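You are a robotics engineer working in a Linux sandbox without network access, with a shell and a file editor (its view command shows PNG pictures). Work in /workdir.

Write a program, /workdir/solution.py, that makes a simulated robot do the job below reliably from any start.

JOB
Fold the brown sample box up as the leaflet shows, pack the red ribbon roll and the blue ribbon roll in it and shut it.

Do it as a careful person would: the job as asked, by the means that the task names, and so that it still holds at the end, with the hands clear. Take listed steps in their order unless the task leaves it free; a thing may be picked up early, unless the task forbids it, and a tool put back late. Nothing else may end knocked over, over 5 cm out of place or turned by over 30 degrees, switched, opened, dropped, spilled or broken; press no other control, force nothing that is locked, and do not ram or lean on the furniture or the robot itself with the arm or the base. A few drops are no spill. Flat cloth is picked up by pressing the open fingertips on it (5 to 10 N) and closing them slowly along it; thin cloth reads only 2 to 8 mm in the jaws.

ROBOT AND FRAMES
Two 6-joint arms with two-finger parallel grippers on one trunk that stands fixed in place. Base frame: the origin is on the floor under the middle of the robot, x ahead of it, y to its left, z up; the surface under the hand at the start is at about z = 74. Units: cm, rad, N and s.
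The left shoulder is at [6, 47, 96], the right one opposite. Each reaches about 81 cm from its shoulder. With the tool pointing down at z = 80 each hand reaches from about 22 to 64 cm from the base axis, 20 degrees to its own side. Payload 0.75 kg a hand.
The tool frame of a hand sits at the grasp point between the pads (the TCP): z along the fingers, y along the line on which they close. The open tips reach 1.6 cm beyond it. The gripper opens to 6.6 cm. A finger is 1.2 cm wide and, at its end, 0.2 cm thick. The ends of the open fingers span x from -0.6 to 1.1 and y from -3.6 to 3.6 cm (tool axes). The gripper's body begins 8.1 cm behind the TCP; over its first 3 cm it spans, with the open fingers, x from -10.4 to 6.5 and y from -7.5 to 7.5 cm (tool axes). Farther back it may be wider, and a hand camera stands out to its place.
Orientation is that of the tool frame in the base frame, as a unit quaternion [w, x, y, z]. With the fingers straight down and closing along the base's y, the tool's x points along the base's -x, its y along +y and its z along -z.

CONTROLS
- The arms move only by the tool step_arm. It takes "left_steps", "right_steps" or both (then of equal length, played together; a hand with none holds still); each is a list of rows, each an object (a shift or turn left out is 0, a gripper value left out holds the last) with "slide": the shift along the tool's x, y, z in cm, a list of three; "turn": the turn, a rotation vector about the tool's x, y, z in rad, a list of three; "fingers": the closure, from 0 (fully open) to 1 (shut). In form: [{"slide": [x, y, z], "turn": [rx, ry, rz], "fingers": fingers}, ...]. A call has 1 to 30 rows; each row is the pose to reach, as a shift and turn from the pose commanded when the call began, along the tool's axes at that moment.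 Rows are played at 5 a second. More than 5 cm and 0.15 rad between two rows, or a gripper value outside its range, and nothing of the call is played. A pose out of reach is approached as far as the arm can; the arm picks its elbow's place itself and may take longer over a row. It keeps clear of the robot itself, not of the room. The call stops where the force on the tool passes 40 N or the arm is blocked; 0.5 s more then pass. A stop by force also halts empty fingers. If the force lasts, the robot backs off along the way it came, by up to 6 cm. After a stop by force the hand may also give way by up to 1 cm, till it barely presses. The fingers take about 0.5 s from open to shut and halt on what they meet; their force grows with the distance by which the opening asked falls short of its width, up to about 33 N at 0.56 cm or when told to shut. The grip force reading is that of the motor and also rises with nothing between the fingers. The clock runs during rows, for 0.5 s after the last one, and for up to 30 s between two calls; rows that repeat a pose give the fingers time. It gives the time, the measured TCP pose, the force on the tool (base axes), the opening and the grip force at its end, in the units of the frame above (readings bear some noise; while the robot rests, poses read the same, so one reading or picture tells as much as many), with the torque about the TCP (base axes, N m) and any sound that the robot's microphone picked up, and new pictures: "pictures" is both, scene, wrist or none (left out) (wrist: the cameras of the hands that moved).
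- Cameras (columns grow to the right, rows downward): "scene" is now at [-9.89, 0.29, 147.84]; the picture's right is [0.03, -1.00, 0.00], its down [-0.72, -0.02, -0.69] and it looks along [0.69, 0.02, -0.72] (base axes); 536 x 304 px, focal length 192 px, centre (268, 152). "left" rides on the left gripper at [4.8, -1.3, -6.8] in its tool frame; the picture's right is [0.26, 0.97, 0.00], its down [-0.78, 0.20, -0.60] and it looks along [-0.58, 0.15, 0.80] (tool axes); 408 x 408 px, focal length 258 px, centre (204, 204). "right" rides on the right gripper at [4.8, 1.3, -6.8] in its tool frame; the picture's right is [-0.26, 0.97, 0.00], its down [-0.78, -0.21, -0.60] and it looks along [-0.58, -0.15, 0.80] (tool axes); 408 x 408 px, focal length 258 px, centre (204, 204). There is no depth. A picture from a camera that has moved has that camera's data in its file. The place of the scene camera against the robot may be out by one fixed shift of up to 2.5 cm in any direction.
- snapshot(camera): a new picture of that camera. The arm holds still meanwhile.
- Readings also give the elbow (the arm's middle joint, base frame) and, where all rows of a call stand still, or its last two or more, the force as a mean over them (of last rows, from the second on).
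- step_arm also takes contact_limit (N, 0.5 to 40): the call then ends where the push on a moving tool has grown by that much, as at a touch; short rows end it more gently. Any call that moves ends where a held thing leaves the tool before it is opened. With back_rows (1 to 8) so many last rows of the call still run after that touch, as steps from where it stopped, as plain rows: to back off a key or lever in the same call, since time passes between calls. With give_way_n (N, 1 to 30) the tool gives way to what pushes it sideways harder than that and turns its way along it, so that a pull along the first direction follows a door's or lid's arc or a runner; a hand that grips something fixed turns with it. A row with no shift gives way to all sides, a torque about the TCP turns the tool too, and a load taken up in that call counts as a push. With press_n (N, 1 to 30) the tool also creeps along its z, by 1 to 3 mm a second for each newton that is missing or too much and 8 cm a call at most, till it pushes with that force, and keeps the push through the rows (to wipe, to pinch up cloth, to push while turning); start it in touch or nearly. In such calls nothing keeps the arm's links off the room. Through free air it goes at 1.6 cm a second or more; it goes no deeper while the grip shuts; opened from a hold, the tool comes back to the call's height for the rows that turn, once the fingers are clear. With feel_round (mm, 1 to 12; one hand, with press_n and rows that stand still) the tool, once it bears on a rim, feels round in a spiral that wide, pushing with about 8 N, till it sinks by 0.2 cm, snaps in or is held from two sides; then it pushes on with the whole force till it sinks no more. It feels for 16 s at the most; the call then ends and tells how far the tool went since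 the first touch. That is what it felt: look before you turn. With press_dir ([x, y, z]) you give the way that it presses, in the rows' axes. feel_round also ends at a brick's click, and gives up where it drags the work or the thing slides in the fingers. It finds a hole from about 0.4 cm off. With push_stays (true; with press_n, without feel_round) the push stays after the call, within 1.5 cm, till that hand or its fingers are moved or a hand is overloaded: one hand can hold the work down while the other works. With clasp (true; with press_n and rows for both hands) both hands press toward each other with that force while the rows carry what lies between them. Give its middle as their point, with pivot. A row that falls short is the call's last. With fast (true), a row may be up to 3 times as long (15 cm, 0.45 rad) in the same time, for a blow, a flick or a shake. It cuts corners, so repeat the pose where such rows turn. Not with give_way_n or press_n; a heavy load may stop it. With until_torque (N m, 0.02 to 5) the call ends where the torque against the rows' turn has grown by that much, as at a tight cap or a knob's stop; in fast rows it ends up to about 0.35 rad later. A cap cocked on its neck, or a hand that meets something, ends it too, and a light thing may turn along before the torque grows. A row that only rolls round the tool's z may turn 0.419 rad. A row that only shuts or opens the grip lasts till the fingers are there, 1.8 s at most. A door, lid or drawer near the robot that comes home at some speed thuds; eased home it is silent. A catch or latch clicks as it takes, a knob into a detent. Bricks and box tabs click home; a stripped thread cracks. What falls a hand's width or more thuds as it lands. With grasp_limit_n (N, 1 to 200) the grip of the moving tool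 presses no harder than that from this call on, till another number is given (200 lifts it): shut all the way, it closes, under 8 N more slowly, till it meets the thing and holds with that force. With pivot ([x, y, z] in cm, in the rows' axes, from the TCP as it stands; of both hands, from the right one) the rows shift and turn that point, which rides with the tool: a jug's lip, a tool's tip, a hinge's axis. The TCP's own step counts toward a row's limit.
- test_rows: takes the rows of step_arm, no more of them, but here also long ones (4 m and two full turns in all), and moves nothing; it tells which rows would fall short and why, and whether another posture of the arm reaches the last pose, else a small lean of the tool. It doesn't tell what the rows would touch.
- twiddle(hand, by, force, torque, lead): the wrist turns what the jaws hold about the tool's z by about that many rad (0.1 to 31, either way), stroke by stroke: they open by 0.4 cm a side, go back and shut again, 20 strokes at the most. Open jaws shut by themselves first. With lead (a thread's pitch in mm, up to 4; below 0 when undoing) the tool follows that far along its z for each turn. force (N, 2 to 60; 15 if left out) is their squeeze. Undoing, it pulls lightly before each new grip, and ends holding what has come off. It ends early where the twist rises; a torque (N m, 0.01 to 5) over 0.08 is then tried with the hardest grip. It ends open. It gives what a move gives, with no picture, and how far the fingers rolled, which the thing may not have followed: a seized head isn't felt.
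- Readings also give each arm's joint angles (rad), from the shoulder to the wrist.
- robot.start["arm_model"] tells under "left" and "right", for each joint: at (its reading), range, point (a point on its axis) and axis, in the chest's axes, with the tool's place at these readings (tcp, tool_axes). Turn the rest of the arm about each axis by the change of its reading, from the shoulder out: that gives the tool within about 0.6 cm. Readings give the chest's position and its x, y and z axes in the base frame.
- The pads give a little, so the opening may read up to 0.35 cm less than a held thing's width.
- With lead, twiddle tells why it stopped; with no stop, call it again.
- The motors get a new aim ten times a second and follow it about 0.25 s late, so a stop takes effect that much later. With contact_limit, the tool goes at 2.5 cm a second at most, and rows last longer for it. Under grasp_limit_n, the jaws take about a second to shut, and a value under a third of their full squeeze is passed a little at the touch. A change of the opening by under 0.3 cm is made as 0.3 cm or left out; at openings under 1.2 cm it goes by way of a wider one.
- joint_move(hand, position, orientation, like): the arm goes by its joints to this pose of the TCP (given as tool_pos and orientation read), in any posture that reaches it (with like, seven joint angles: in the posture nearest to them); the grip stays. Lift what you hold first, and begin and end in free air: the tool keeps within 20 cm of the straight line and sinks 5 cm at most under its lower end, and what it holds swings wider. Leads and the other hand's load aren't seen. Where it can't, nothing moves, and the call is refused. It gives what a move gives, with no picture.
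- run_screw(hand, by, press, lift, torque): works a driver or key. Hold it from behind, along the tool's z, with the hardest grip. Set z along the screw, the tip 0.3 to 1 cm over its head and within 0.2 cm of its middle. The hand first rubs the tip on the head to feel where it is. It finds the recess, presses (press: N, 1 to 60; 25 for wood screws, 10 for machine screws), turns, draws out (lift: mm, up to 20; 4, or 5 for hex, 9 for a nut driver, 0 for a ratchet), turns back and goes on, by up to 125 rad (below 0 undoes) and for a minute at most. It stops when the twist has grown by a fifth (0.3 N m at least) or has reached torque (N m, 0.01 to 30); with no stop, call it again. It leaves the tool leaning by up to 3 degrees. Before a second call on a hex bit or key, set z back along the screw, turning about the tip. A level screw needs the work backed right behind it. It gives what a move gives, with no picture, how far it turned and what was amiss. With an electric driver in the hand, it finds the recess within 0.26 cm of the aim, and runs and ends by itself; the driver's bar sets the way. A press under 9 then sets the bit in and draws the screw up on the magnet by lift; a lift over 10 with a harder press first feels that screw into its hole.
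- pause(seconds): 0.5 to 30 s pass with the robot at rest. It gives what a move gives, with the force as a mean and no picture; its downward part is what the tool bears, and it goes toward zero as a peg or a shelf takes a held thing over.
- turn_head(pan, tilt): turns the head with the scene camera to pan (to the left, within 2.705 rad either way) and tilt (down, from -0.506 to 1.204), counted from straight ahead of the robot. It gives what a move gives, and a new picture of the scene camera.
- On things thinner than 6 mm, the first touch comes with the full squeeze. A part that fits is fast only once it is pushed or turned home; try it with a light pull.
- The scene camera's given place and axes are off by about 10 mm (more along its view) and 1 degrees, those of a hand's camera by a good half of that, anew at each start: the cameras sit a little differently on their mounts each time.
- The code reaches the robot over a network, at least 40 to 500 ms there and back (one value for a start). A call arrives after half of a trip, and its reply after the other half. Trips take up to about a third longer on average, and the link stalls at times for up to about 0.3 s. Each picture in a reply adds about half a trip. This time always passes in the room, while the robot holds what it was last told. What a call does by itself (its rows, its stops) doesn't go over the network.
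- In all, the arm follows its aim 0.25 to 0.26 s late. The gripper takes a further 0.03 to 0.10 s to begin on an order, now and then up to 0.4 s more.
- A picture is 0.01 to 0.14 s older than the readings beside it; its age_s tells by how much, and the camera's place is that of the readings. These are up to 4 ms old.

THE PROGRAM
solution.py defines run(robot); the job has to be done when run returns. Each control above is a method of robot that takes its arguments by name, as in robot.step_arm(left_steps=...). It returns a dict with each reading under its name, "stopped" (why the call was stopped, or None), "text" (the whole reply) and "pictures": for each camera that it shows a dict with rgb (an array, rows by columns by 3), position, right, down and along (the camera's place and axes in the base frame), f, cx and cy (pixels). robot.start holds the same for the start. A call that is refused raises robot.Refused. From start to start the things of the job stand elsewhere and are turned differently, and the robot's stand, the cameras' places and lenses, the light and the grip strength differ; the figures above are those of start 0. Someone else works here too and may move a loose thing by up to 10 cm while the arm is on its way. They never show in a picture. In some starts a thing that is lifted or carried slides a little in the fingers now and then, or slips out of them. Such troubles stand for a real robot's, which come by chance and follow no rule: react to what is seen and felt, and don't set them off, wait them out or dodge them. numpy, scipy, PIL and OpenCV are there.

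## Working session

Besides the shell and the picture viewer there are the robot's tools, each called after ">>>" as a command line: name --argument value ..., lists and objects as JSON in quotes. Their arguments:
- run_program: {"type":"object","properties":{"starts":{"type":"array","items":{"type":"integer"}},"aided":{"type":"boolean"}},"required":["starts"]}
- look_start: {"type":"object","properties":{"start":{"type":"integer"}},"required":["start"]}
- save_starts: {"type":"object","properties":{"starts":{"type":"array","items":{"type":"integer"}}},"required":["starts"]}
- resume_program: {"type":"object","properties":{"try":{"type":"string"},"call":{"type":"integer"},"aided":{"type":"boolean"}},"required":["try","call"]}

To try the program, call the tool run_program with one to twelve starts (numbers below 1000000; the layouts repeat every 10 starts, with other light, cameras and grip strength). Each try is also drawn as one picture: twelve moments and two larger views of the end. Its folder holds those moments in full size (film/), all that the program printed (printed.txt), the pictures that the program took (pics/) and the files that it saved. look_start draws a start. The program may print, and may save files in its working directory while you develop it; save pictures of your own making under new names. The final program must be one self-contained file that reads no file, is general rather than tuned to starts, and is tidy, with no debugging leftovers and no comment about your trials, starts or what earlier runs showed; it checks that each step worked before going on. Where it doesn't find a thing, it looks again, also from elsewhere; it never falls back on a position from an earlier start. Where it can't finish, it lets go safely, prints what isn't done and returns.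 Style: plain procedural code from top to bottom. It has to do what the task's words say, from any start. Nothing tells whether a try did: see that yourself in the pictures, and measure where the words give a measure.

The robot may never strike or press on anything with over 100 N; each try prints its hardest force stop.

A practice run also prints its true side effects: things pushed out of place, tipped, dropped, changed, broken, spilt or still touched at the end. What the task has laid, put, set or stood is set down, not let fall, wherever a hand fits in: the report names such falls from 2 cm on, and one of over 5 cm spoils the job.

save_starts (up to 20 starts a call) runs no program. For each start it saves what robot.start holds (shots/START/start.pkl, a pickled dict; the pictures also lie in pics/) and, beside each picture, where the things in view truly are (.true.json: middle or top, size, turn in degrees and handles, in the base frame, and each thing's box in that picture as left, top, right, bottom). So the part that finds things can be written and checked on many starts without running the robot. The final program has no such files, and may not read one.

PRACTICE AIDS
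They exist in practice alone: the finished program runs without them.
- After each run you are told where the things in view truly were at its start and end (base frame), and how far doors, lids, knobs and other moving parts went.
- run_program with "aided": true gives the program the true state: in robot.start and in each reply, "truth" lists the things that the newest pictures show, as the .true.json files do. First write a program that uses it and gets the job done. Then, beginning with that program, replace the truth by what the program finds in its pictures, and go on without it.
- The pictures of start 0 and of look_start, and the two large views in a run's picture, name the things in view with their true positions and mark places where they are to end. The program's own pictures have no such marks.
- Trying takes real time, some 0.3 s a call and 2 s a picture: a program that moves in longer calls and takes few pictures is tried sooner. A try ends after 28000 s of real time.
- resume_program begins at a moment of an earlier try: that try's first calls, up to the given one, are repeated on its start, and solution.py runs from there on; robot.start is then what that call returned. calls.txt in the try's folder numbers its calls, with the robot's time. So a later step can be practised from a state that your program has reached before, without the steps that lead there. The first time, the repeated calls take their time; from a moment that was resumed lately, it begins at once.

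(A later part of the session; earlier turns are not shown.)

```bash
cd /workdir && cat lib.py motion.py box.py
```

```text
import re
from types import SimpleNamespace

import cv2
import numpy as np
from scipy.spatial.transform import Rotation

HANDS = ('left', 'right')
OTHER = {'left': 'right', 'right': 'left'}
MIRROR = {'left': -1, 'right': 1}
TABLE = 74.0
DECK = 18., 83.                         # front and top of the robot's own deck
CHART = 90, 140                         # extent of the maps of the table
UP = np.array([0., 0., 1.])
TIP = np.array([.39, 0., 1.6])          # midway between the fingertips, tool frame
FULL_GAP = 6.6
SAG = np.radians([.3, .16, .17, .3, .3, 0])         # give of each joint per N m
DRAG = np.radians([.22, .75, .55, .3, .3, .35])     # lag of each joint from friction
S = SimpleNamespace()                   # what is known of robot and work


class GiveUp(Exception):
    """The job can't be finished."""


class Upset(Exception):
    """A piece of work has to be broken off: a thing was moved, a place is out of reach, or a force stopped the hand."""


# ---------------------------------------------------------------- geometry

def vec(*a):
    return np.array(a, float)


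def unit(v):
    return v / np.linalg.norm(v)


def rot(v):
    return cv2.Rodrigues(np.asarray(v, float))[0]


def rotvec(R):
    return Rotation.from_matrix(R).as_rotvec()


def about(axis, degrees):
    return rot(np.asarray(axis, float) * np.radians(degrees))


def rz(a):
    c, s = np.cos(a), np.sin(a)
    return np.array([[c, -s, 0], [s, c, 0], [0, 0, 1]])


def ry(a):
    c, s = np.cos(a), np.sin(a)
    return np.array([[c, 0, s], [0, 1, 0], [-s, 0, c]])


def frame(z, y):
    """Tool orientation with the fingers along z, closing along y."""
    z = unit(np.asarray(z, float))
    y = unit(y - z * (y @ z))
    return np.array([np.cross(y, z), y, z]).T


# ---------------------------------------------------------------- arm model

def read_arm(model):
    point, at = np.array(model['point']), model['at']
    upper, fore = point[3] - point[1], point[5] - point[3]
    radial = np.cross(model['axis'][1], UP)
    return SimpleNamespace(
        shoulder=point[1] + np.round(S.now['chest position']),
        upper=np.linalg.norm(upper), fore=np.linalg.norm(fore),
        hand=np.linalg.norm(model['tcp'] - point[5]),
        bend=np.arctan2(upper @ radial, upper[2]) - at[1],
        limits=np.delete(model['range'], 2, 0), offset=np.zeros(6), gap=FULL_GAP)


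def chain(h, q):
    """TCP, orientation, and a point on each joint's axis with that axis."""
    arm, s = S.arm[h], MIRROR[h]
    waist = rz(s * q[0])
    fore = waist @ ry(q[1] + q[2])
    rolled = fore @ rz(s * q[3])
    R = rolled @ ry(q[4]) @ rz(s * q[5])
    elbow = arm.shoulder + arm.upper * (waist @ ry(q[1] + arm.bend))[:, 2]
    wrist = elbow + arm.fore * fore[:, 2]
    points = np.array([arm.shoulder, arm.shoulder, elbow, wrist, wrist, wrist])
    axes = np.array([s * UP, waist[:, 1], waist[:, 1], s * fore[:, 2], rolled[:, 1], s * R[:, 2]])
    return wrist + arm.hand * R[:, 2], R, points, axes


def solve(h, tip, R):
    """Joint angles that put the fingertips there, or None if too far."""
    arm, s = S.arm[h], MIRROR[h]
    w = tip - R @ TIP - arm.hand * R[:, 2] - arm.shoulder
    d = np.linalg.norm(w)
    if not 8 < d < arm.upper + arm.fore:
        return None
    azimuth, line = np.arctan2(w[1], w[0]), np.arccos(w[2] / d)
    a1 = line - np.arccos((d * d + arm.upper ** 2 - arm.fore ** 2) / (2 * d * arm.upper))
    a2 = line + np.arccos((d * d + arm.fore ** 2 - arm.upper ** 2) / (2 * d * arm.fore))
    m = (rz(azimuth) @ ry(a2)).T @ R
    return vec(s * azimuth, a1 - arm.bend, a2 - a1 + arm.bend, s * np.arctan2(m[1, 2], m[0, 2]),
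               np.arccos(np.clip(m[2, 2], -1, 1)), s * np.arctan2(m[2, 1], -m[2, 0]))


def ease(h, q):
    """How far (rad) the posture is from a joint's end, a stretched elbow or a straight wrist."""
    if q is None:
        return -1.
    low, high = S.arm[h].limits.T
    return min((q - low).min(), (high - q).min(), (q[2] - .3) / 2, q[4] - .2)


def weight_torque(h, q):
    p, R, points, axes = chain(h, q)
    masses = ((.8, .3 * points[1] + .7 * points[2], 1), (.32, .75 * points[2] + .25 * points[3], 2),
              (.41, .22 * points[2] + .78 * points[3], 3), (.12, points[4], 4),
              (.55, p - 11 * R[:, 2] - 1.5 * R[:, 0], 5))
    torque = np.zeros(6)
    for mass, centre, last in masses:
        moment = np.cross(centre - points[:last + 1], -.0981 * mass * UP)
        torque[:last + 1] += (moment * axes[:last + 1]).sum(1)
    return torque


def hand_balls(gap):
    """The hand as balls (x, y, z, radius) in the tool frame."""
    balls = [(0, y, -9.8, 1.9) for y in (-6, -4, -2, 0, 2, 4, 6)]
    balls += [(0, 0, z, 3.3) for z in (-13, -16.5, -20)]
    balls += [(-4.5, 0, -12, 2.6), (-7.7, 0, -11, 3), (2.5, 0, -9.5, 2.2), (4.8, 0, -8.2, 2.5)]
    for s in (-1, 1):
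        balls += [(x, s * (gap / 2 + y), z, r) for x, y, z, r in
                  ((.3, .5, -.2, 1), (.15, .8, -2, 1.55), (-.8, 1.3, -4.2, 1.6), (.8, 1.3, -4.2, 1.6),
                   (-1.4, 1.7, -6.8, 1.9), (1.1, 1.7, -6.8, 1.9))]
    return np.array(balls, float)


def arm_balls(h, q, gap):
    p, R, points, _ = chain(h, q)
    hand = hand_balls(gap)
    hand[:, :3] = hand[:, :3] @ R.T + p
    fore = [(*(points[3] + k * (points[2] - points[3])), 3) for k in (.15, .3, .45, .6)]
    return np.vstack([hand, fore])


def ball_gap(a, b):
    return (np.linalg.norm(a[:, None, :3] - b[None, :, :3], axis=2) - a[:, None, 3] - b[None, :, 3]).min()


def mapped(chart, points):
    """A map of the table, one cell to the cm, read at these points."""
    cells = np.clip(np.round(np.atleast_2d(points)[:, :2]) + (0, CHART[1] // 2), 0, np.subtract(CHART, 1)).astype(int)
    return chart[cells[:, 0], cells[:, 1]]


def room_gap(balls):
    """Clearance of a hand, fingers aside, from the table, the robot's deck and what stands behind the work."""
    body = balls[balls[:, 3] > 1.85]
    deck = np.hypot(np.maximum(body[:, 0] - DECK[0], 0), np.maximum(body[:, 2] - DECK[1], 0))
    behind = mapped(S.elbow_room, body) + (body[:, 2] - TABLE) / 3
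    return (np.min([body[:, 2] - TABLE, deck, behind], 0) - body[:, 3]).min()


# ---------------------------------------------------------------- moving

def call(name, **arguments):
    reply = getattr(S.robot, name)(**arguments)
    if 't' in reply:
        S.now = reply
    S.clicks += str(reply.get('heard')).count('click')
    return reply


def joints(h):
    return np.delete(S.now[h + '_joint angles'], 2)


def tips(h):
    """Where the fingertips are, and how the hand is turned."""
    p, R = chain(h, joints(h) + S.arm[h].offset)[:2]
    return p + R @ TIP, R


def gap(h):
    return S.now[h + '_finger_gap']


def take_stock(h):
    """Start afresh from the measured pose."""
    arm = S.arm[h]
    arm.q, arm.lag, arm.pose = joints(h), np.zeros(6), tips(h)
    arm.sent, arm.lead = chain(h, arm.q)[:2], np.zeros(3)


def command(h, tip, R):
    """The pose to ask for so that the soft arm gets its fingertips there."""
    arm = S.arm[h]
    q = solve(h, tip, R)
    if q is None:
        raise Upset
    q = q - arm.offset
    arm.lag = np.clip(arm.lag + (q - arm.q) / .002, -1, 1)
    arm.q, arm.pose = q, (tip, R)
    return chain(h, q - SAG * weight_torque(h, q) + DRAG * arm.lag)[:2]


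def goto(h, tip, R):
    """A move by the joints through free air."""
    arm = S.arm[h]
    first, sent = joints(h), command(h, tip, R)
    arm.lead = np.zeros(3)
    try:
        reply = call('joint_move', hand=h, position=sent[0].tolist(), like=np.insert(arm.q, 2, 0).tolist(),
                     orientation=np.roll(Rotation.from_matrix(sent[1]).as_quat(), 1).tolist())
    except S.robot.Refused:
        steps = np.linspace(first, arm.q, int(np.abs(arm.q - first).max() / .1) + 2)[1:-1]
        play(h, between(arm.sent, [chain(h, q)[:2] for q in steps] + [sent], 4, 8), None, 1)
        return
    arm.sent = sent
    if reply['stopped']:
        take_stock(h)
        raise Upset


def between(start, way, step, degrees):
    poses, (p0, R0) = [], start
    for p, R in way:
        turn = rotvec(R0.T @ R)
        n = int(max(np.linalg.norm(p - p0) / step, np.degrees(np.linalg.norm(turn)) / degrees) + .999) or 1
        poses += [(p0 + (p - p0) * k / n, R0 @ rot(turn * k / n)) for k in range(1, n + 1)]
        p0, R0 = p, R
    return poses


def play(h, poses, gaps, hold, press=0, **options):
    """Send commanded poses as rows."""
    arm = S.arm[h]
    gaps = np.broadcast_to(arm.gap if gaps is None else gaps, len(poses))
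    rows = list(zip(poses, gaps))
    rows += rows[-1:] * hold
    while rows:
        (p0, R0), part = arm.sent, rows[:30]
        steps = [{'slide': (R0.T @ (p - p0)).tolist(), 'turn': rotvec(R0.T @ R).tolist(),
                  'fingers': float(np.clip(1 - g / FULL_GAP, 0, 1))} for (p, R), g in part]
        if press:
            options.update(press_n=float(press), press_dir=(tips(h)[1].T @ -UP).tolist())
        stopped = call('step_arm', **{h + '_steps': steps}, **options)['stopped'] or ''
        row = re.search(r'row (\d+)', stopped)
        done = min(max(int(row[1]), 1), len(part)) if row else len(part)
        arm.sent, arm.gap = part[done - 1]
        rows = rows[done:]
        if stopped and 'left the tool' not in stopped:
            take_stock(h)
            raise Upset
        if stopped and not press:       # the robot has given up its aim for the measured pose
            aim, arm.sent = arm.sent, chain(h, joints(h))[:2]
            rows = [(pose, arm.gap) for pose in between(arm.sent, [aim], 1, 5)] + rows


def follow(h, way, step=3., degrees=6., gaps=None, hold=0, **options):
    """Take the fingertips through these poses."""
    poses = [command(h, *pose) for pose in between(S.arm[h].pose, way, step, degrees)]
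    play(h, poses, gaps, hold, **options)


def nudge(h, way=None, press=0, gaps=None, hold=0, **options):
    """Rows counted from the last aim, for work in touch; with press the force sets the height."""
    arm = S.arm[h]
    (tip0, R0), (p0, sent) = arm.pose, arm.sent
    way = way or [arm.pose]
    poses = [(p0 + sent @ R0.T @ (tip - tip0 - (R - R0) @ TIP), sent @ R0.T @ R) for tip, R in way]
    arm.pose = way[-1]
    play(h, poses, gaps, hold, press, **options)


def swung(pose, point, axis, degrees):
    turn = about(axis, degrees)
    return point + turn @ (pose[0] - point), turn @ pose[1]


def swing(h, point, axis, degrees, step):
    n = int(abs(degrees) / step + .999) or 1
    return [swung(S.arm[h].pose, point, axis, degrees * k / n) for k in range(1, n + 1)]


def lift(h, rise, gaps=None):
    tip, R = S.arm[h].pose
    nudge(h, between((tip, R), [(tip + rise * UP, R)], 1.5, 6), gaps=gaps)
    goto(h, *tips(h))


def drifting(poses, shift):
    return [(p + shift * (k + 1) / len(poses), R) for k, (p, R) in enumerate(poses)]


def slide(h, shift, press, rows=4, **options):
    nudge(h, drifting([S.arm[h].pose] * rows, shift), press, **options)


def bear_down(h, force):
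    """Touch down and press. The arm is drawn in meanwhile, or its give would shove the work away."""
    home = unit((S.arm[h].shoulder - tips(h)[0]) * (1, 1, 0))
    nudge(h, press=6, hold=7)
    steps = int((force - 6) / 9 + .999)
    for k in range(1, steps + 1):
        slide(h, home * .05 * (force - 6) / steps, 6 + (force - 6) * k / steps, 3, hold=1)


def strive(h, tip, R, opening=0., tries=1, most=4., **options):
    """Move against a resistance: the aim is led on by as much as the soft arm stays behind.
    Returns how far short the fingertips end."""
    arm = S.arm[h]
    for _ in range(tries):
        part = between(arm.pose, [(tip + arm.lead, R)], .6, 4)
        gaps = np.linspace(arm.gap, opening, len(part) + 1)[1:]
        play(h, [command(h, *pose) for pose in part], gaps, 0, **options)
        short = tip - tips(h)[0]
        arm.lead = arm.lead + short - np.clip(short, -.25, .25)
        arm.lead *= most / max(most, np.linalg.norm(arm.lead))
        if np.linalg.norm(short) < .5:
            break
    return np.linalg.norm(short)


def withdraw():
    """Let go and draw both hands back from the work."""
    S.busy, S.hold = set(), None
    for h in HANDS:
        for _ in range(2):
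            take_stock(h)
            tip, R = tips(h)
            if tip[2] > TABLE + 21:
                break
            try:
                if h == S.laden:
                    nudge(h, press=4, hold=29)
                    S.laden, tip = None, tips(h)[0]
                    take_stock(h)
                nudge(h, gaps=min(gap(h) + 1.5, FULL_GAP), hold=2)
                back = tip - 4 * R[:, 2] + UP
                follow(h, [(back, R), (back + 6 * UP, R)], 1.2)
                break
            except Upset:
                pass


# ---------------------------------------------------------------- the box

def mirrored(half):
    return half + [(-x, y) for x, y in half[::-1]]


def make_panels():
    """The blank: x across, y towards the lid. Each panel has a parent, a point on its crease,
    the way it sticks out from there, and an outline."""
    panels = {
        'floor': (None, (0, 0), (0, 0), mirrored([(7.6, -8.15), (7.6, 8.15)])),
        'front wall': ('floor', (0, -8.15), (0, -1), mirrored([(7.7, -13.1), (7.7, -8.15)])),
        'wall top': ('front wall', (0, -13.1), (0, -1), mirrored([(7.45, -13.75), (7.45, -13.1)])),
        'inner wall': ('wall top', (0, -13.75), (0, -1), mirrored([(7.1, -18.5), (7.39, -13.75)])),
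        'back wall': ('floor', (0, 8.15), (0, 1), mirrored([(7.7, 8.15), (7.7, 13.05)])),
        'lid': ('back wall', (0, 13.05), (0, 1), mirrored([(7.3, 13.05), (7.3, 28.3)])),
        'lid flap': ('lid', (0, 28.3), (0, 1), mirrored([(6.82, 28.3), (5.55, 32.69)]))}
    for name, s in (('right', 1), ('left', -1)):
        side = name + ' side'
        for key, parent, crease, out, outline in (
                (side, 'floor', (7.6, 0), (1, 0), [(7.6, -7.85), (12.6, -7.85), (12.6, 7.85), (7.6, 7.85)]),
                (name + ' front ear', side, (10.15, -7.85), (0, -1),
                 [(7.9, -13.83), (11.41, -13.83), (12.4, -11.83), (12.4, -7.85), (7.9, -7.85)]),
                (name + ' back ear', side, (10.15, 7.85), (0, 1),
                 [(7.9, 7.85), (12.4, 7.85), (12.4, 11.58), (11.41, 13.58), (7.9, 13.58)]),
                (name + ' lid wing', 'lid', (7.3, 22.3), (1, 0),
                 [(7.3, 13.6), (8.2, 14.1), (9, 14.68), (10, 15.9), (11.32, 18.31), (11.32, 26.3), (7.3, 27.9)])):
            panels[key] = (parent, (s * crease[0], crease[1]), (s * out[0], out[1]),
                           [(s * x, y) for x, y in outline][::s])
    for name, (parent, crease, out, outline) in panels.items():
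        crease, out = vec(*crease, CARD / 2), vec(*out, 0)
        outline = np.array([(x, y, CARD / 2) for x, y in outline])
        panels[name] = SimpleNamespace(parent=parent, crease=crease, out=out, axis=np.cross(out, UP),
                                       outline=outline, width=((outline - crease) @ out).max())
    return panels


CARD = .3
ROLL_WIDTH, ROLL_HEIGHT = 5.6, 1.9
COLOURS = 'red', 'blue'
SIDES = {1: 'right', -1: 'left'}
PANELS = make_panels()


def panel_frames(place, angles):
    """Turn and shift that take each panel from the flat blank to where it is."""
    frames = {'floor': (rz(place[2]), vec(place[0], place[1], TABLE))}
    for name, panel in PANELS.items():
        if panel.parent:
            R, p = frames[panel.parent]
            fold = about(panel.axis, angles[name])
            frames[name] = R @ fold, p + R @ (panel.crease - fold @ panel.crease)
    return frames


def at(x, y, z=0.):
    """A point given in the box's own axes."""
    return rz(S.place[2]) @ vec(x, y, z) + vec(S.place[0], S.place[1], TABLE)


def way(x, y, z=0.):
    return rz(S.place[2]) @ vec(x, y, z)


def in_box(point):
    """A place on the table in the box's own axes."""
    return (rz(S.place[2]).T @ vec(*(point[:2] - S.place[:2]), 0))[:2]


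def crease_of(name):
    """Middle of a panel's crease, its outward way when unfolded, and its axis."""
    panel = PANELS[name]
    R, p = panel_frames(S.place, S.angles)[panel.parent]
    return p + R @ panel.crease, R @ panel.out, R @ panel.axis


def work_balls(without=()):
    """Raised card edges and loose rolls, as balls."""
    points = []
    for name, (R, p) in panel_frames(S.place, S.angles).items():
        if name not in without:
            corners = PANELS[name].outline @ R.T + p
            for a, b in zip(corners, np.roll(corners, 1, 0)):
                points += list(np.linspace(a, b, int(np.linalg.norm(b - a) / 2) + 2))
    balls = [(*p, .2) for p in points if p[2] > TABLE + .8]
    return np.array(balls + [(*p, TABLE, 3.2) for p in S.rolls.values()] + [(0, 0, 0, 0)])


def comfort(h, poses, opening, obstacles, other=None):
    """The least margin (cm, or tenths of a rad) along these poses."""
    least, last = 9., None
    for pose in poses:
        q = solve(h, *pose)
        least = min(least, 10 * ease(h, q))
        if least < 0:
            return least
        if last is not None and np.abs(q - last).max() > 1.6:
            return -1.
        last = q
        balls = arm_balls(h, q, opening)
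        least = min(least, room_gap(balls), ball_gap(balls[balls[:, 3] > 1.85], obstacles))
        if other is not None:
            least = min(least, ball_gap(balls, other) - .4)
    return least
```

```bash
cd /workdir && cat look.py && cat dv.py m6.py fm.py rv.py
```

```text
# ---------------------------------------------------------------- looking

GAZE = unit(vec(-.13, 0, 1))            # the part of a hand's picture that its fingers leave clear
LOOKOUT = {'left': vec(33, 31, 97), 'right': vec(33, -36, 99)}
TILT = .88                              # of the head
PLACE_SPREAD = vec(1, 1, .1)


def travel(h, tip, R):
    """A move through free air, by way of a higher place if the work or the other hand is in between."""
    other = OTHER[h]
    obstacles = np.vstack([work_balls(), arm_balls(other, joints(other) + S.arm[other].offset, gap(other))])
    start, first, last = tips(h), joints(h) + S.arm[h].offset, solve(h, tip, R)
    if last is None:
        raise Upset

    def clearance(qs):
        path = np.vstack([np.linspace(a, b, 9)[1:] for a, b in zip(qs, qs[1:])])[:-1]
        return min(min(ball_gap(b, obstacles), (b[:, 2] - b[:, 3]).min() - TABLE, room_gap(b))
                   for b in (arm_balls(h, q, gap(h)) for q in path))

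    routes = [[]]
    for rise in (5, 10, 16):
        for back in (0, 8):
            shift = vec(0, -back * MIRROR[h], rise)
            routes += [[(start[0] + shift, start[1])], [(tip + shift, R)], [(start[0] + shift, start[1]), (tip + shift, R)]]
    best, choice = -np.inf, []
    for route in routes:
        qs = [solve(h, *pose) for pose in route]
        if all(ease(h, q) > 0 for q in qs):
            room = clearance([first, *qs, last])
            if room > best + .3:
                best, choice = room, route
            if best > 2.5:
                break
    for pose in choice + [(tip, R)]:
        goto(h, *pose)


def gazing(target, tip, right):
    """The hand's orientation that shows the target from this place."""
    return frame(target - tip, right) @ frame(GAZE, vec(0, 1, 0)).T


def park(h):
    """Out of the way, with open fingers and the box in view."""
    tip = LOOKOUT[h]
    R = gazing(at(0, 3 + 4 * MIRROR[h], 2), tip, vec(MIRROR[h], 0, 0))
    if np.linalg.norm(tips(h)[0] - tip) > 3 or np.linalg.norm(rotvec(tips(h)[1].T @ R)) > .15:
        travel(h, tip, R)
    if gap(h) < FULL_GAP - .3:
        nudge(h, gaps=FULL_GAP, hold=1)


def calibration_poses(h, count):
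    """Views of the blank in postures as unlike each other as can be."""
    obstacles, poses, postures = work_balls(), [], []
    for target in (at(0, -9), at(0, 6), at(0, 23)):
        for side in (-50, 0, 50):
            for lean, R in leanings(h, target, (0, 20, 40, 55), side=side):
                for distance in (16, 24):
                    pose = target - distance * R @ GAZE, R
                    if pose[0][0] > DECK[0] + 6 and pose[0][2] > TABLE + 11 and comfort(h, [pose], FULL_GAP, obstacles) > 2.5:
                        poses.append(pose)
                        postures.append(solve(h, *pose) * (2, 2, 2, 1, 1.5, .7))
                        break
    postures = np.array(postures)
    chosen = [np.linalg.norm(postures - postures.mean(0), axis=1).argmin()]
    while len(chosen) < count:
        chosen.append(np.linalg.norm(postures[:, None] - postures[chosen], axis=2).min(1).argmax())
    return [poses[k] for k in sorted(chosen, key=lambda k: postures[k][5])]


def accept(state):
    S.place, S.angles = vec(*state[:2], state[2] % (2 * np.pi)), dict(zip(HINGES, state[3:]))


def settle(angles):
    """These creases are known, and stay as they are till they are worked on."""
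    S.angles.update(angles)
    S.loose -= set(angles)
    S.expected = {name: angle for name, angle in S.expected.items() if name not in angles}


def block_of(centre):
    """Points on the two rims of a roll that lies there."""
    ring = [ROLL_WIDTH / 2 * vec(np.cos(a), np.sin(a), 0) for a in np.arange(0, 6.28, .2)]
    return np.array([vec(*centre, TABLE + z) + p for z in (0, ROLL_HEIGHT) for p in ring])


def hull_middle(points):
    m = cv2.moments(cv2.convexHull(points.astype(np.float32)))
    return vec(m['m10'], m['m01']) / (m['m00'] + 1e-9), m['m00']


def find_roll(view, colour):
    """Where the picture shows that roll, and its size there against that of a roll lying flat."""
    red, green, blue = np.log(view.rgb).transpose(2, 0, 1)
    tint = red - np.maximum(green, blue) - (green - blue).clip(0) if colour == 'red' else blue - np.maximum(red, green)
    mask = (tint > (.27 if colour == 'red' else .14)) & (view.rgb.max(2) > .2)
    count, labels = cv2.connectedComponents(cv2.morphologyEx(mask.astype(np.uint8), cv2.MORPH_CLOSE, np.ones((3, 3))))
    best = None
    for k in np.flatnonzero(np.bincount(labels.ravel())[1:] > 15) + 1:
        blob = np.argwhere(labels == k)[:, None, ::-1] + [(-.4, 0), (.4, 0), (0, -.4), (0, .4)]
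        middle, area = hull_middle(blob.reshape(-1, 2))
        centre = seen = ground(view, middle, ROLL_HEIGHT / 2)[:2]
        for _ in range(2):
            model, model_area = hull_middle(project(view, block_of(centre)))
            centre = centre + seen - ground(view, model, ROLL_HEIGHT / 2)[:2]
        size = area / (model_area + 1e-9)
        if 18 < centre[0] < 80 and abs(centre[1]) < 65 and .3 < size < 1.6:
            if best is None or abs(size - 1) < abs(best[1] - 1):
                best = centre, size
    return best


def chart_table(views):
    """Map how far each spot is from the table's edge, and from things that are no part of the job."""
    x, y = np.mgrid[:CHART[0], :CHART[1]]
    spots = np.dstack([x, y - CHART[1] // 2, np.full(CHART, TABLE)])
    top, drop, busy = np.zeros((3, *CHART), np.uint8)

    def disc(size):
        return cv2.getStructuringElement(cv2.MORPH_ELLIPSE, (size, size))

    for view in views:
        view.eye = eye(view)
        uv, job = project(view, spots), silhouette(view, stacked_frames(box_state()))
        for centre in S.rolls.values():
            cv2.fillConvexPoly(job, cv2.convexHull(project(view, block_of(centre)).astype(np.int32)), 1)
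        seen = sample(1 - cv2.dilate(view.hidden.astype(np.float32), disc(7)), uv) > .9
        light = sample(view.rgb[..., 1], uv)
        top |= seen & (light > .5)
        drop |= seen & (light < .4)
        marked = sample(view.edges[..., 0] + view.edges[..., 2], uv) > .06 ** 2
        busy[seen] = (marked & (sample(cv2.dilate(job, disc(9)), uv) == 0))[seen]
    parts = cv2.connectedComponents(cv2.morphologyEx(top, cv2.MORPH_OPEN, disc(5)))[1]
    table = np.zeros(CHART, np.uint8)
    cv2.fillConvexPoly(table, cv2.convexHull(cv2.findNonZero(np.uint8(parts == mapped(parts, at(0, 0))))), 1)
    S.footing = cv2.distanceTransform(table, cv2.DIST_L2, 5) - cv2.distanceTransform(1 - table, cv2.DIST_L2, 5)
    count, parts, sizes, _ = cv2.connectedComponentsWithStats(
        cv2.morphologyEx(busy & (S.footing > 4), cv2.MORPH_CLOSE, disc(5)))
    free = np.ones(CHART, np.uint8)
    for k in np.flatnonzero(sizes[1:, cv2.CC_STAT_AREA] > 40) + 1:
        cv2.fillConvexPoly(free, cv2.convexHull(cv2.findNonZero(np.uint8(parts == k))), 0)
    S.elbow_room = cv2.distanceTransform(free, cv2.DIST_L2, 5)


def fits(views, state):
    """Whether the pictures show card, and hardly any table, within the box's outline."""
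    card = empty = 0
    for view in views:
        inside = view.card[silhouette(view, stacked_frames(state)) > 0]
        card, empty = card + (inside > 0).sum() / view.scale ** 2, empty + (inside < 0).sum() / view.scale ** 2
    return card > 90 * len(views) and empty < .13 * card


def box_moved():
    view, state = picture('scene'), box_state()
    best, shift = align(view, state)
    here = (view.card * silhouette(view, stacked_frames(state))).sum()
    return np.linalg.norm(shift) > .9 * view.scale and best - here > 20 * view.scale ** 2


def track(views, expected):
    """Fit the box to the pictures, starting from where it was and what should have happened to it."""
    before = box_state()
    hoped = np.r_[S.place, [expected.get(name, S.angles[name]) for name in HINGES]]
    loose = [k for k, name in enumerate(HINGES, 3) if name in S.loose]
    toll = np.where(before == hoped, .12, .04)[3:]

    def merit(state):
        return agreement(views, state) - toll @ np.minimum(np.abs(state - before), np.abs(state - hoped) + 2)[3:]

    def placed(state):
        return refine(views, state, np.r_[PLACE_SPREAD, 0 * state[3:]], (.9, .5))[0]

    def scan(state, keys, step):
        trials = [state]
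        for k in keys:
            low = -40 if 'ear' in HINGES[k - 3] else -8 * (state[k] > 8)
            angles = np.arange(low, 126, step)
            if len(keys) > 1:
                angles = angles[angles < max(before[k], hoped[k]) + 35]
            trials = [np.r_[trial[:k], angle, trial[k + 1:]] for trial in trials for angle in angles]
        return max([state] + trials, key=merit)

    seeds = [hoped, before] + [search(views[0], seed, range(-12, 13, 4)) for seed in (hoped, before)]
    state = max((placed(seed) for seed in seeds), key=merit)
    for k in loose:
        parent = PANELS[HINGES[k - 3]].parent
        if hoped[k] != before[k] and parent in expected:
            state = scan(state, (HINGES.index(parent) + 3, k), 9)
    for _ in range(2):
        first = state
        for k in loose:
            state = scan(state, (k,), 6)
        spread = np.r_[PLACE_SPREAD, [6. * (k in loose) for k in range(3, len(state))]]
        state = refine(views, state, spread, (.7, .45, .3))[0]
        if np.abs(state - first)[3:].max() < 10:
            break
    return state


def gather():
    """Pictures from the head, and from each hand that is free to withdraw."""
    free = [h for h in HANDS if h not in S.busy]
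    for h in sorted(free, key=lambda h: -np.linalg.norm(tips(h)[0] - LOOKOUT[h])):
        park(h)
    call('pause', seconds=.5)
    return [picture(camera) for camera in ('scene', *free)]


def note_rolls(views):
    for colour in COLOURS:
        found = [f for f in (find_roll(view, colour) for view in views) if f]
        S.rolls.pop(colour, None)
        if found:
            S.rolls[colour] = min(found, key=lambda f: abs(f[1] - 1))[0]


def glances():
    """Pictures from the head turned this way and that; it ends turned as before."""
    for pan, tilt in ((.6, TILT), (-.6, TILT), (0, TILT - .3), (0, TILT + .25)):
        view = digest('scene', call('turn_head', pan=pan, tilt=tilt)['pictures']['scene'])
        call('turn_head', pan=0, tilt=TILT)
        yield view


def look():
    """Bring up to date where the box and the rolls are, and how far each crease is folded."""
    expected, S.expected, elsewhere = S.expected, {}, glances()
    S.loose |= set(expected)
    for attempt in range(5):
        try:
            views = gather()
        except Upset:
            withdraw()
            continue
        state = track(views, expected)
        if fits(views, state):
            accept(state)
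            note_rolls(views)
            return
        withdraw()
        S.place = search(next(elsewhere) if attempt else views[0], box_state(), range(0, 360, 10))[:3]
    raise GiveUp('the box is not to be seen')


def seek_roll(colour):
    elsewhere = glances()
    while colour not in S.rolls:
        view = next(elsewhere, None)
        if view is None:
            raise GiveUp('the %s roll is not to be seen' % colour)
        found = find_roll(view, colour)
        if found:
            S.rolls[colour] = found[0]


def calibrate():
    """Find the errors of the cameras and the joints from many views of the flat blank. False if it moved meanwhile."""
    views, known = [], (S.errors, S.known)
    for h in HANDS:
        for pose in calibration_poses(h, 7):
            travel(h, *pose)
            call('pause', seconds=.5)
            views.append(picture(h))
        park(h)
        if box_moved():
            return False
    views += gather()
    state = box_state()
    shifts = [align(view, state)[1] for view in views]
    state, miss = refine(views, state, np.r_[3 * PLACE_SPREAD, 0 * state[3:]], (1.5, 1.2, .8, .5, .4), True, shifts)
    if miss > .6:
        S.errors, S.known = known
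        return False
    for h in HANDS:
        S.arm[h].offset = S.errors[CAMERAS[h]][6:]
        take_stock(h)
    accept(state)
    return True


def survey():
    """Find the blank, the rolls, the table's edges and the leaflet, and calibrate."""
    first = digest('scene', call('turn_head', pan=0, tilt=TILT)['pictures']['scene'])
    accept(search(first, box_state(), range(0, 360, 10)))
    elsewhere = glances()
    for _ in range(4):
        views = gather()
        state = search(views[0], box_state(), range(0, 360, 10))
        state = refine(views[:1], state, np.r_[2 * PLACE_SPREAD, 0 * state[3:]], (2, 1, .5))[0]
        if not fits(views[:1], state):
            accept(search(next(elsewhere), state, range(0, 360, 10)))
            continue
        accept(state)
        note_rolls(views[:1])
        chart_table([first, views[0]])
        if calibrate():
            views = gather()
            note_rolls(views)
            chart_table([first, views[0]])
            return
    raise GiveUp('the flat box is not to be seen')
# compact view of dev.txt: dv.py RUN_START [from [to]]
import sys,glob,re
a,*b=sys.argv[1].split('_'); lo=int(sys.argv[2]) if len(sys.argv)>2 else 0; hi=int(sys.argv[3]) if len(sys.argv)>3 else 1e9
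for d in sorted(glob.glob('runs/%03d_*'%int(a))):
    if b and not d.endswith('start'+b[0]): continue
    print('##',d); cur=''
    for l in open(d+'/dev.txt'):
        w=l.split()
        if not w or not w[0].isdigit(): print(l.rstrip()); continue
        if not lo<=int(w[0])<=hi: continue
        l=' '.join(w[1:])
        if w[1]=='look':
            m=re.match(r'look t\d+ (\(.*?\)) e\((.*?)\)(.*?)cpu\d+',l); e=[float(x) for x in m[2].split()]
            print(cur,'>',w[0],m[1],('e(%s)'%m[2] if max(abs(e[0]),abs(e[1]),abs(e[2])/4)>.55 else '')+m[3].rstrip()); cur=''
        elif w[1]=='STOP': cur+=' STOP@%s(%s)'%(w[0],re.search(r'\((\w+) hand\)|$',l)[1] or l[-60:])
        elif w[1]=='withdraw': cur+=' W'
        elif w[1]=='bent:': cur+=' ['+' '.join(x for x in w if '=' in x)+']'
        elif 'short' in w and 'box' in w: print(cur+'\n' if cur else '','  ',w[0],l,sep=' '); cur=''
        else: cur+=' '+l.replace('UPSET in','UP').replace("'",'')[:110]
    print(cur)
from lg import *
# both hands + truth angles: m6.py RUN_START a b KEYS
d=folder(sys.argv[1]); a,b=int(sys.argv[2]),int(sys.argv[3]); last_state(d,a); B=rz(S.place[2]).T; K=sys.argv[4].split(',')
f=lambda v,n=1:' '.join('%.*f'%(n,x) for x in v)
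for i,name,k,r in load(d):
    if a<=i<=b and 't' in r and name!='pause':
        S.now=r; T={SHORT.get(t['name'].replace('brown sample box','').strip(),t['name'].replace('brown sample box','').strip()):t for t in r.get('truth',[])}
        h=k.get('hand') or ('left' if 'left_steps' in k else 'right'); bx=T.get('')
        print(i,h[0],'p%d'%k.get('press_n',0),'[%s] g%.1f F[%s]'%(f(inbox(tips(h)[0])),gap(h),f(B@vec(*r[h+'_force']),0)),'box[%s]'%f(inbox(vec(*bx['centre']))) if bx else '',*['%s=%.0f'%(n,T[n]['now']) for n in K if n in T],'STOP' if r.get('stopped') else '',r.get('heard') or '')
import sys,glob,cv2,numpy as np
# fm.py RUN_START x0 y0 x1 y1 scale idx...
a,b=sys.argv[1].split('_'); d=[x for x in glob.glob('runs/%03d_start%s'%(int(a),b))][0]
x0,y0,x1,y1=map(float,sys.argv[2:6]); sc=float(sys.argv[6]); fs=sorted(glob.glob(d+'/film/*.png')); ims=[]
for i in sys.argv[7:]:
    im=cv2.imread(fs[int(i)]); H,W=im.shape[:2]; c=im[int(y0*H):int(y1*H),int(x0*W):int(x1*W)]; c=cv2.resize(c,None,fx=sc,fy=sc,interpolation=cv2.INTER_CUBIC)
    cv2.putText(c,fs[int(i)].split('/')[-1],(3,14),0,.5,(0,255,255),1); ims.append(c)
n=min(len(ims),3); ims+=[0*ims[0]]*(-len(ims)%n)
cv2.imwrite('v/a.png',np.vstack([np.hstack(ims[i:i+n]) for i in range(0,len(ims),n)])); print(H,W)
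# re-view a look: rv.py RUN_START N HINGE
from lg import *
def views_at(d,n,L=None):
    L=L or load(d); restore(d,n); views=[]
    last=[r for i,_,k,r in L if i<=n and 't' in r and 'left_joint angles' in r][-1]
    for i,name,k,r in L:
        if n-3<i<=n and name=='snapshot':
            S.now=last; views.append(digest(k['camera'],r['pictures'][k['camera']]))
    T={}
    for i,name,k,r in L:
        if n-4<i<=n:
            for t in r.get('truth',[]): T[t['name'].replace('brown sample box','').strip()]=t
    return views,T
def draw(views,state,f='v/a.png',sc=2):
    ims=[]
    for v in views:
        im=np.ascontiguousarray(np.clip(v.rgb*150,0,255).astype(np.uint8)[...,::-1]); e=visible_edges(v,stacked_frames(state))
        x0,y0=np.maximum(e.uv.min(0)-20,0).astype(int); x1,y1=(e.uv.max(0)+20).astype(int); k=sc*2 if v.camera=='scene' else sc
        im=cv2.resize(im,None,fx=k,fy=k,interpolation=cv2.INTER_CUBIC)
        for uv,o in zip(e.uv,e.outer): cv2.circle(im,tuple(((uv+.5)*k).astype(int)),1,(0,255,0) if o else (255,0,255),-1)
        ims.append(im[y0*k:y1*k,x0*k:x1*k])
    H=max(i.shape[0] for i in ims); cv2.imwrite(f,np.hstack([np.pad(i,((0,H-i.shape[0]),(0,4),(0,0))) for i in ims]))
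if __name__=='__main__':
    d=folder(sys.argv[1]); n=int(sys.argv[2]); name={v:k for k,v in SHORT.items()}[sys.argv[3]]
    views,T=views_at(d,n); st=box_state(); k=3+HINGES.index(name); print('fit',st[k],'true',T.get(name,{}).get('now'))
    for v in views:
        a=np.array([agreement([v],np.r_[st[:k],x,st[k+1:]]) for x in range(0,121,8)]); print(v.camera,(a-a.max()).round(0))
    draw(views,st)
```

```bash
cd /workdir && cat steps.py && cat pack.py
```

```text
# ---------------------------------------------------------------- placing the work within reach

AMPLE = 1.5         # more margin than this is no better
EASY = .7           # a plan with this score needs no better place


def arrive(h, tip, R):
    """Go to where a piece of work begins, and make sure that the box is still there."""
    if OTHER[h] not in S.busy:
        park(OTHER[h])
    travel(h, tip, R)
    if not S.busy and box_moved():
        raise Upset


def approach(h, tip, R, opening, stop=1.):
    """From above down to just over that pose."""
    arrive(h, tip + 9 * UP, R)
    if abs(gap(h) - opening) > 1.5:
        nudge(h, gaps=opening)
    follow(h, [(tip + stop * UP, R)], 1.5, gaps=opening)


def leanings(h, point, leans, turns=(0, 90, 180, 270), side=0):
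    """Orientations that point down, and by these angles away from the shoulder."""
    away = about(UP, side) @ unit((point - S.arm[h].shoulder) * (1, 1, 0))
    for lean in leans:
        for turn in turns:
            yield lean, about(np.cross(away, UP), lean) @ frame(-UP, about(UP, turn) @ away)


def option(margin, drawback=0., **details):
    """One way to do a piece of work. It scores its least margin, less a share for what speaks against it."""
    margin = min(margin, AMPLE)
    return SimpleNamespace(margin=margin, score=margin - drawback * max(margin, 0) / AMPLE, **details)


def best_of(options):
    return max(options, key=lambda c: c.score, default=option(-9))


def depend(plan, part):
    """A plan is no better than this part of it."""
    plan.margin, plan.score = min(plan.margin, part.margin), min(plan.score, part.score)
    return part


def feasible(plan):
    if plan.margin < 0:
        raise Upset
    return plan


def haul(h, shift, press):
    """Drag the pinned card along."""
    goal = tips(h)[0] + shift
    for _ in range(4):
        left = (goal - tips(h)[0]) * (1, 1, 0)
        far = np.linalg.norm(left)
        if far < .8:
            break
        slide(h, left * (1 + .5 / far), press, int(far / .9) + 2, hold=1)


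def drag(shift):
    obstacles, choices = work_balls(), []
    for h in HANDS:
        for y in (0, -3, 3):
            point = at(0, y, CARD)
            for lean, R in leanings(h, point, (0, 15, 30)):
                margin = min(comfort(h, [(point, R)], 0, obstacles),
                             comfort(h, [(point + shift, R)], 0, obstacles + (*shift, 0)))
                choices.append(option(margin, (lean + abs(y)) / 60, h=h, pose=(point, R)))
    plan = feasible(best_of(choices))
    approach(plan.h, *plan.pose, 0)
    bear_down(plan.h, 8)
    before = tips(plan.h)[0]
    haul(plan.h, shift, 8)
    S.place[:2] += (tips(plan.h)[0] - before)[:2]
    lift(plan.h, 9)


def footprint(place):
    """Points all round the box, if it stood there."""
    R, p = stacked_frames(np.r_[place, box_state()[3:]])
    return np.einsum('nij,nj->ni', R[RIM_PANEL], RIM_POINT) + p[RIM_PANEL]


def places_between(start, goal, count=5):
    turn = (goal[2] - start[2] + np.pi) % (2 * np.pi) - np.pi
    return np.linspace(start, (goal[0], goal[1], start[2] + turn), count)


def room_at(place, rolls):
    """The box's least margin there to the table's edge, the leaflet and these rolls."""
    rim = footprint(place)
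    margins = [mapped(S.footing, rim[RIM_PANEL == 0]).min() - 1, mapped(S.elbow_room, rim).min() - 2.5]
    return min(margins + [np.linalg.norm(rim[:, :2] - roll, axis=1).min() - 4.5 for roll in rolls])


def has_room(start, goal, rolls):
    least = min(room_at(start, rolls), 0)
    return all(room_at(place, rolls) >= least for place in places_between(start, goal)[1:])


def work_place():
    """Where both arms work best, with the lid to the robot's right, as far as the table allows."""
    places = [vec(x, y, np.radians(turn)) for x in (38, 40, 42, 44) for y in range(-16, 5, 2) for turn in (180, 170, 160)]
    return min(places, key=lambda p: abs(p[0] - 40) / 4 + abs(p[1]) / 6 + 5 * (np.pi - p[2]) + 3 * max(1 - room_at(p, []), 0))


def standing_sides():
    return [side for side in SIDES if S.angles[SIDES[side] + ' side'] > 60]


def plan_carry(sides, goal=None):
    """Take a standing side between the fingers and slide the box along by it."""
    obstacles, choices = work_balls(), []
    places = [S.place] if goal is None else places_between(S.place, goal, 4)
    for side in sides:
        for h in HANDS:
            for y in (-3, 3):
                for lean in (-30, -15, 0, 15, 30):
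                    for flip in (1, -1):
                        tip, R = vec(7.8 * side, y, 2.3), about((1, 0, 0), lean) @ frame(-UP, vec(flip, 0, 0))
                        poses = [(vec(p[0], p[1], TABLE) + rz(p[2]) @ tip, rz(p[2]) @ R) for p in places]
                        margin = min(comfort(h, poses[:1], 5, obstacles), comfort(h, poses, 5, obstacles[-1:]))
                        choices.append(option(margin, (lean / 60) ** 2, h=h, poses=poses, goal=places[-1]))
    return best_of(choices)


def take_side(plan):
    h, (tip, R) = feasible(plan).h, plan.poses[-1]
    approach(h, *plan.poses[0], 5.4, stop=0)
    nudge(h, gaps=0, hold=5, grasp_limit_n=20)
    follow(h, plan.poses, .8, 3, hold=1)
    nudge(h, gaps=4, hold=2)
    S.place = plan.goal.copy()
    follow(h, [(tip + 9 * UP, R)], 1.5)


def carry(goal):
    """To the goal, or as far towards it as one hand reaches."""
    for part in places_between(S.place, goal, 4)[:0:-1]:
        plan = plan_carry(standing_sides(), part)
        if plan.score > .3:
            break
    take_side(plan)


def arrange(planner, *arguments):
    """A plan for the next piece of work; the box is moved first if it lies awkwardly."""
    plan = planner(*arguments)
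    if plan.score >= EASY:
        return plan
    place, best, goal = S.place.copy(), plan.score + .25, None
    middle, turns = (work_place(), (0, -.17, .17)) if standing_sides() else (place, (0,))
    steps = [vec(x, y, turn) for x in range(-12, 13, 3) for y in range(-12, 13, 3) for turn in turns]
    for far, step in sorted(((np.linalg.norm(step * (1, 1, 20)), step) for step in steps), key=lambda s: s[0])[:100]:
        if goal is not None and best > EASY + .2 - far / 20:
            break
        if has_room(place, middle + step, S.rolls.values()):
            S.place = middle + step
            score = planner(*arguments).score - far / 40
            if score > best:
                best, goal = score, S.place
    S.place = place
    if goal is not None:
        if standing_sides() and plan_carry(standing_sides(), goal).score > .3:
            carry(goal)
        else:
            drag((goal - place) * (1, 1, 0))
        look()
        plan = planner(*arguments)
    return feasible(plan)


def erect(side):
    """A side that has sagged outward is gripped upright; the crease's friction keeps it there."""
    take_side(arrange(plan_carry, [side]))


# ---------------------------------------------------------------- raising a panel with one hand
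# One fingertip pins the card inside the crease, the other takes the panel's edge, and the hand
# rolls about the first. Card springs back by a good third, so it takes several strokes.

PIN = 23            # N
SQUEEZE = 17        # N
ROLL = 36           # degrees
BEND_ROLL = 34


def sprung(angle):
    """Where a crease comes to rest that was bent so far."""
    return .64 * (angle - 10)


def astride(pin, R, out, axis, roll, opening):
    """The hand's pose with one fingertip on the pin point."""
    turn = about(axis, roll)
    return pin + turn @ out * opening / 2, turn @ R


def plan_pinch(name, inside, span, path, shoves):
    """A hand that goes through these rolls and openings, pinning the card so far inside the crease."""
    crease, out, axis = crease_of('wall top' if name == 'inner wall' else name)
    footing = mapped(S.footing, crease + (span - inside) * out)[0] / 2
    obstacles, choices = work_balls([name]), []
    for h in HANDS:
        for lean in range(-30, 31, 10):
            for along in (0,) if name == 'inner wall' else (-2, 0, 2):
                for flip in (1, -1):
                    R = about(out, lean) @ frame(-UP, flip * out)
                    pin = crease + along * axis - inside * out + CARD / 2 * UP
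                    poses = [astride(pin, R, out, axis, *state) for state in path]
                    shoved = [(tip - shove * out, turned) for (tip, turned), shove in zip(poses, shoves)]
                    margin = min(comfort(h, poses, 4, obstacles), comfort(h, shoved, 4, obstacles[-1:]), footing)
                    choices.append(option(margin, (lean / 32) ** 2 + abs(along) / 20, h=h, R=R, pin=pin))
    plan = best_of(choices)
    vars(plan).update(out=out, axis=axis, inside=inside, span=span)
    return plan


def plan_stroke(name):
    width, angle = PANELS[name].width, S.angles[name]
    if name == 'inner wall':
        width, angle = width + .6, angle + S.angles['wall top']
    flat = angle < 7
    reach = width * np.cos(np.radians(angle)) + CARD / 2 * np.sin(np.radians(angle)) + (.55 if flat else .7)
    inside = min(FULL_GAP - reach, 1.5)
    span = inside + reach
    plan = plan_pinch(name, inside, span, ((-5, span), (ROLL / 2, span - 1), (ROLL + 2, 3)), (-.5, 2, 3))
    plan.width, plan.flat = width, flat
    return plan


def bend_path(name, furthest, inside):
    """Rolls and openings that bend a standing panel on: first the outer pad takes its edge, then the fingertip its face."""
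    first, radius, path = min(S.angles[name], 90), inside * np.sin(np.radians(BEND_ROLL)), []
    for angle in np.linspace(first, furthest, int((furthest - first) / 4) + 2):
        a, t = np.radians((angle, np.interp(angle, (first, 90 + BEND_ROLL), (2, BEND_ROLL))))
        if angle < 90 + BEND_ROLL:
            opening = inside * np.cos(t) + PANELS[name].width * np.cos(a - t) + CARD / 2
        else:
            across = inside + radius * np.cos(a) + CARD / 2 * np.sin(a)
            rise = radius * np.sin(a) - CARD / 2 * (1 + np.cos(a))
            t, opening = np.arctan2(rise, across), np.hypot(rise, across)
        path.append((np.degrees(t), min(opening - .15, FULL_GAP)))
    return path


def plan_bend(name, furthest):
    reach = PANELS[name].width * max(np.cos(np.radians(S.angles[name])), 0) + CARD / 2 + .6
    inside = min(FULL_GAP - reach, 4.3)
    return plan_pinch(name, inside, FULL_GAP, [(1, FULL_GAP), *bend_path(name, furthest, inside)[::-5][::-1]], ())


def finger(plan, side, pose):
    """The outer (+1) or the inner (-1) fingertip."""
    return pose[0] + side * pose[1] @ plan.R.T @ plan.out * gap(plan.h) / 2


def rolled(plan, pose):
    return np.degrees(np.arcsin((pose[1] @ plan.R.T @ plan.out)[2] / np.cross(plan.axis, plan.out)[2]))


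def trace(plan, path, press, hold=0, **options):
    """Keep the pinning fingertip still through these rolls and openings."""
    aim = S.arm[plan.h].pose
    pin, lead = finger(plan, -1, aim), rolled(plan, aim) - rolled(plan, tips(plan.h))
    poses = [astride(pin, plan.R, plan.out, plan.axis, roll + lead, opening) for roll, opening in path]
    nudge(plan.h, poses, press, [opening for _, opening in path], hold, **options)


def stroke(name):
    plan = arrange(plan_stroke, name)
    h, out, axis, arm = plan.h, plan.out, plan.axis, S.arm[plan.h]
    approach(h, *astride(plan.pin, plan.R, out, axis, -5 if plan.flat else 1, plan.span), plan.span)
    S.expected = {name: S.angles[name] if plan.flat else 73}
    bear_down(h, PIN)
    if plan.flat:
        first = S.now[h + '_moment'] @ axis
        for _ in range(10):
            nudge(h, swing(h, finger(plan, 1, arm.pose), axis, .6, 1), PIN, hold=1)
            if S.now[h + '_moment'] @ axis < first - .04 * PIN:
                break
    landed = finger(plan, -1, tips(h))
    slide(h, -(.4 if plan.flat else 1.4) * out, PIN, gaps=.62 * plan.inside, hold=3, grasp_limit_n=SQUEEZE)
    start = finger(plan, -1, tips(h))
    for _ in range(7):
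        slide(h, -.8 * out, PIN, 3, hold=1)
        if (start - finger(plan, -1, tips(h))) @ out > .3:
            break
    kept = 0        # how far the hand has rolled with the edge in its jaws
    for _ in range(5):
        step = min(13, ROLL - rolled(plan, tips(h)))
        if step < 2 or plan.flat and gap(h) < plan.width - 2:
            break
        nudge(h, drifting(swing(h, finger(plan, -1, arm.pose), axis, step, 1.5 if plan.flat else 2.5), -.045 * step * out), PIN)
        if gap(h) > plan.width - 2:
            kept = rolled(plan, tips(h))
    nudge(h, press=PIN, hold=10)
    if plan.flat or gap(h) > plan.width - 2:
        settle({name: max(S.angles[name], sprung(S.angles[name] + kept))})
    slide(h, 1.5 * out, 7, hold=1)
    trace(plan, np.linspace((rolled(plan, tips(h)), gap(h)), (3, plan.span), 17)[1:], 7)
    haul(h, out * ((landed - finger(plan, -1, tips(h))) @ out), 7)
    lift(h, 9)


def bend(name, furthest):
    plan = arrange(plan_bend, name, furthest)
    h = plan.h
    approach(h, *astride(plan.pin, plan.R, plan.out, plan.axis, 1, plan.span), plan.span)
    ears = {ear: -5. for ear in HINGES if PANELS[ear].parent == name and abs(S.angles[ear]) < 30}
    S.expected = {name: sprung(furthest - 12), **ears}
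    bear_down(h, 15)
    path = bend_path(name, furthest, plan.inside + (plan.pin - finger(plan, -1, tips(h))) @ plan.out)
    trace(plan, path, PIN, 8, grasp_limit_n=25)
    trace(plan, path[::-2] + [(2, plan.span)], 8)
    lift(h, 9)


# ---------------------------------------------------------------- the rolls

BERTHS = (-3.3, -1), (3.3, -1)


def packed(colour):
    return colour in S.rolls and (np.abs(in_box(S.rolls[colour])) < 6).all()


def plan_grip(h, colour, point, lean, obstacles):
    """The best way for the open fingers to stand round that roll there, at this lean."""
    others = np.array([(*p, TABLE + 1, 2.9) for c, p in S.rolls.items() if c != colour] + [(0, 0, 0, 0)])
    choices = []
    for heading in range(0, 360, 15):
        across = about(UP, heading) @ way(0, 1)
        R = about(across, lean) @ frame(-UP, across)
        tip = point + .49 * abs(np.sin(np.radians(lean))) * UP + .4 * R[:, 2] / -R[2, 2] * (1, 1, 0) * (abs(lean) < 40)
        margin = comfort(h, [(tip, R), (tip + 8 * UP, R)], FULL_GAP, obstacles)
        if margin > 0:
            balls = arm_balls(h, solve(h, tip, R), FULL_GAP)
            margin = min(margin, ball_gap(balls, others) + .6, ball_gap(balls, obstacles[obstacles[:, 3] < 1]) + .6)
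        choices.append(option(margin, abs(lean) / 40, h=h, lean=lean, pose=(tip, R)))
    return best_of(choices)


def plan_picks(colour):
    roll, obstacles = vec(*S.rolls[colour], TABLE + .55), work_balls()
    return [plan_grip(h, colour, roll, lean, obstacles) for h in HANDS for lean in (0, -12, 12, -24, 24, -35, 35, -43, 43, -50, 50)]


def plan_move(colour, picks, targets):
    """One hand that reaches both the roll and a target at the same lean."""
    obstacles, choices = work_balls(), []
    for pick in picks:
        for target in targets if pick.margin > 0 else ():
            put = plan_grip(pick.h, colour, target + .7 * UP, pick.lean, obstacles)
            choices.append(option(min(pick.margin, put.margin), abs(pick.lean) / 40, h=pick.h, pick=pick.pose, put=put.pose))
    return best_of(choices)


def move_roll(colour, plan):
    h, (tip, R) = plan.h, plan.pick
    arrive(h, tip + 9 * UP, R)
    nudge(h, gaps=FULL_GAP, hold=2)
    found = find_roll(picture(h), colour)
    if not found or np.linalg.norm(found[0] - S.rolls[colour]) > 2:
        raise Upset
    tip = tip + vec(*(found[0] - S.rolls[colour]), 0)
    follow(h, [(tip + 2.5 * UP, R)], 1.5)
    strive(h, tip + 2.5 * UP, R, FULL_GAP, 2, 1)
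    strive(h, tip, R, FULL_GAP, 1, 1)
    nudge(h, gaps=0, hold=4, grasp_limit_n=25)
    if gap(h) < ROLL_WIDTH - .9:
        raise Upset
    S.laden = h
    first, last = (tip + 7.5 * UP, R), (plan.put[0] + 7 * UP, plan.put[1])
    postures = np.linspace(solve(h, *first), solve(h, *last), 7)
    path = [(point, chain(h, q)[1]) for point, q in zip(np.linspace(first[0], last[0], 7), postures)]
    for pose in path + [(plan.put[0] + 1.5 * UP, plan.put[1])]:
        follow(h, [pose], 1.5)
        if gap(h) < ROLL_WIDTH - 1.2:
            S.laden = None
            raise Upset
    strive(h, *plan.put, 0, 2, 1)
    nudge(h, gaps=FULL_GAP, hold=2)
    S.laden = None
    follow(h, [(plan.put[0] + 9 * UP, plan.put[1])], 1.5)


def distance_to_work(centre, goal):
    return min(np.linalg.norm(footprint(place)[:, :2] - centre, axis=1).min() for place in places_between(S.place, goal))


def remoteness(centre):
    return min(np.linalg.norm(centre - S.arm[h].shoulder[:2]) for h in HANDS)


def set_aside(colour, goal, within=80):
    """Move a roll to a handy spot that the box doesn't pass on its way to the goal. False if there is none."""
    picks, spots = plan_picks(colour), [vec(x, y) for x in range(26, 64, 2) for y in range(-40, 41, 2)]
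    for centre in sorted(spots, key=lambda p: np.linalg.norm(p - S.rolls[colour]) + 2 * max(remoteness(p) - 58, 0)):
        if (mapped(S.footing, centre) > 5 and mapped(S.elbow_room, centre) > 7 and remoteness(centre) < within
                and all(np.linalg.norm(centre - S.rolls[other]) > 8.5 for other in S.rolls if other != colour)
                and distance_to_work(centre, goal) > 8.5):
            plan = plan_move(colour, picks, [vec(*centre, TABLE)])
            if plan.margin > .1:
                move_roll(colour, plan)
                return True
    return False


def plan_pack(colour):
    taken = [in_box(S.rolls[other]) for other in COLOURS if packed(other)]
    berths = [at(*berth, CARD) for berth in BERTHS if all(np.linalg.norm(berth - place) > 4 for place in taken)]
    return plan_move(colour, plan_picks(colour), berths)


def pack(colour):
    """Straight into the box if that can be done; else the roll is first fetched nearer, or the box is moved."""
    seek_roll(colour)
    plan = plan_pack(colour)
    if plan.margin > .3:
        move_roll(colour, plan)
    elif not set_aside(colour, S.place, remoteness(S.rolls[colour]) - 4):
        move_roll(colour, arrange(plan_pack, colour))
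```

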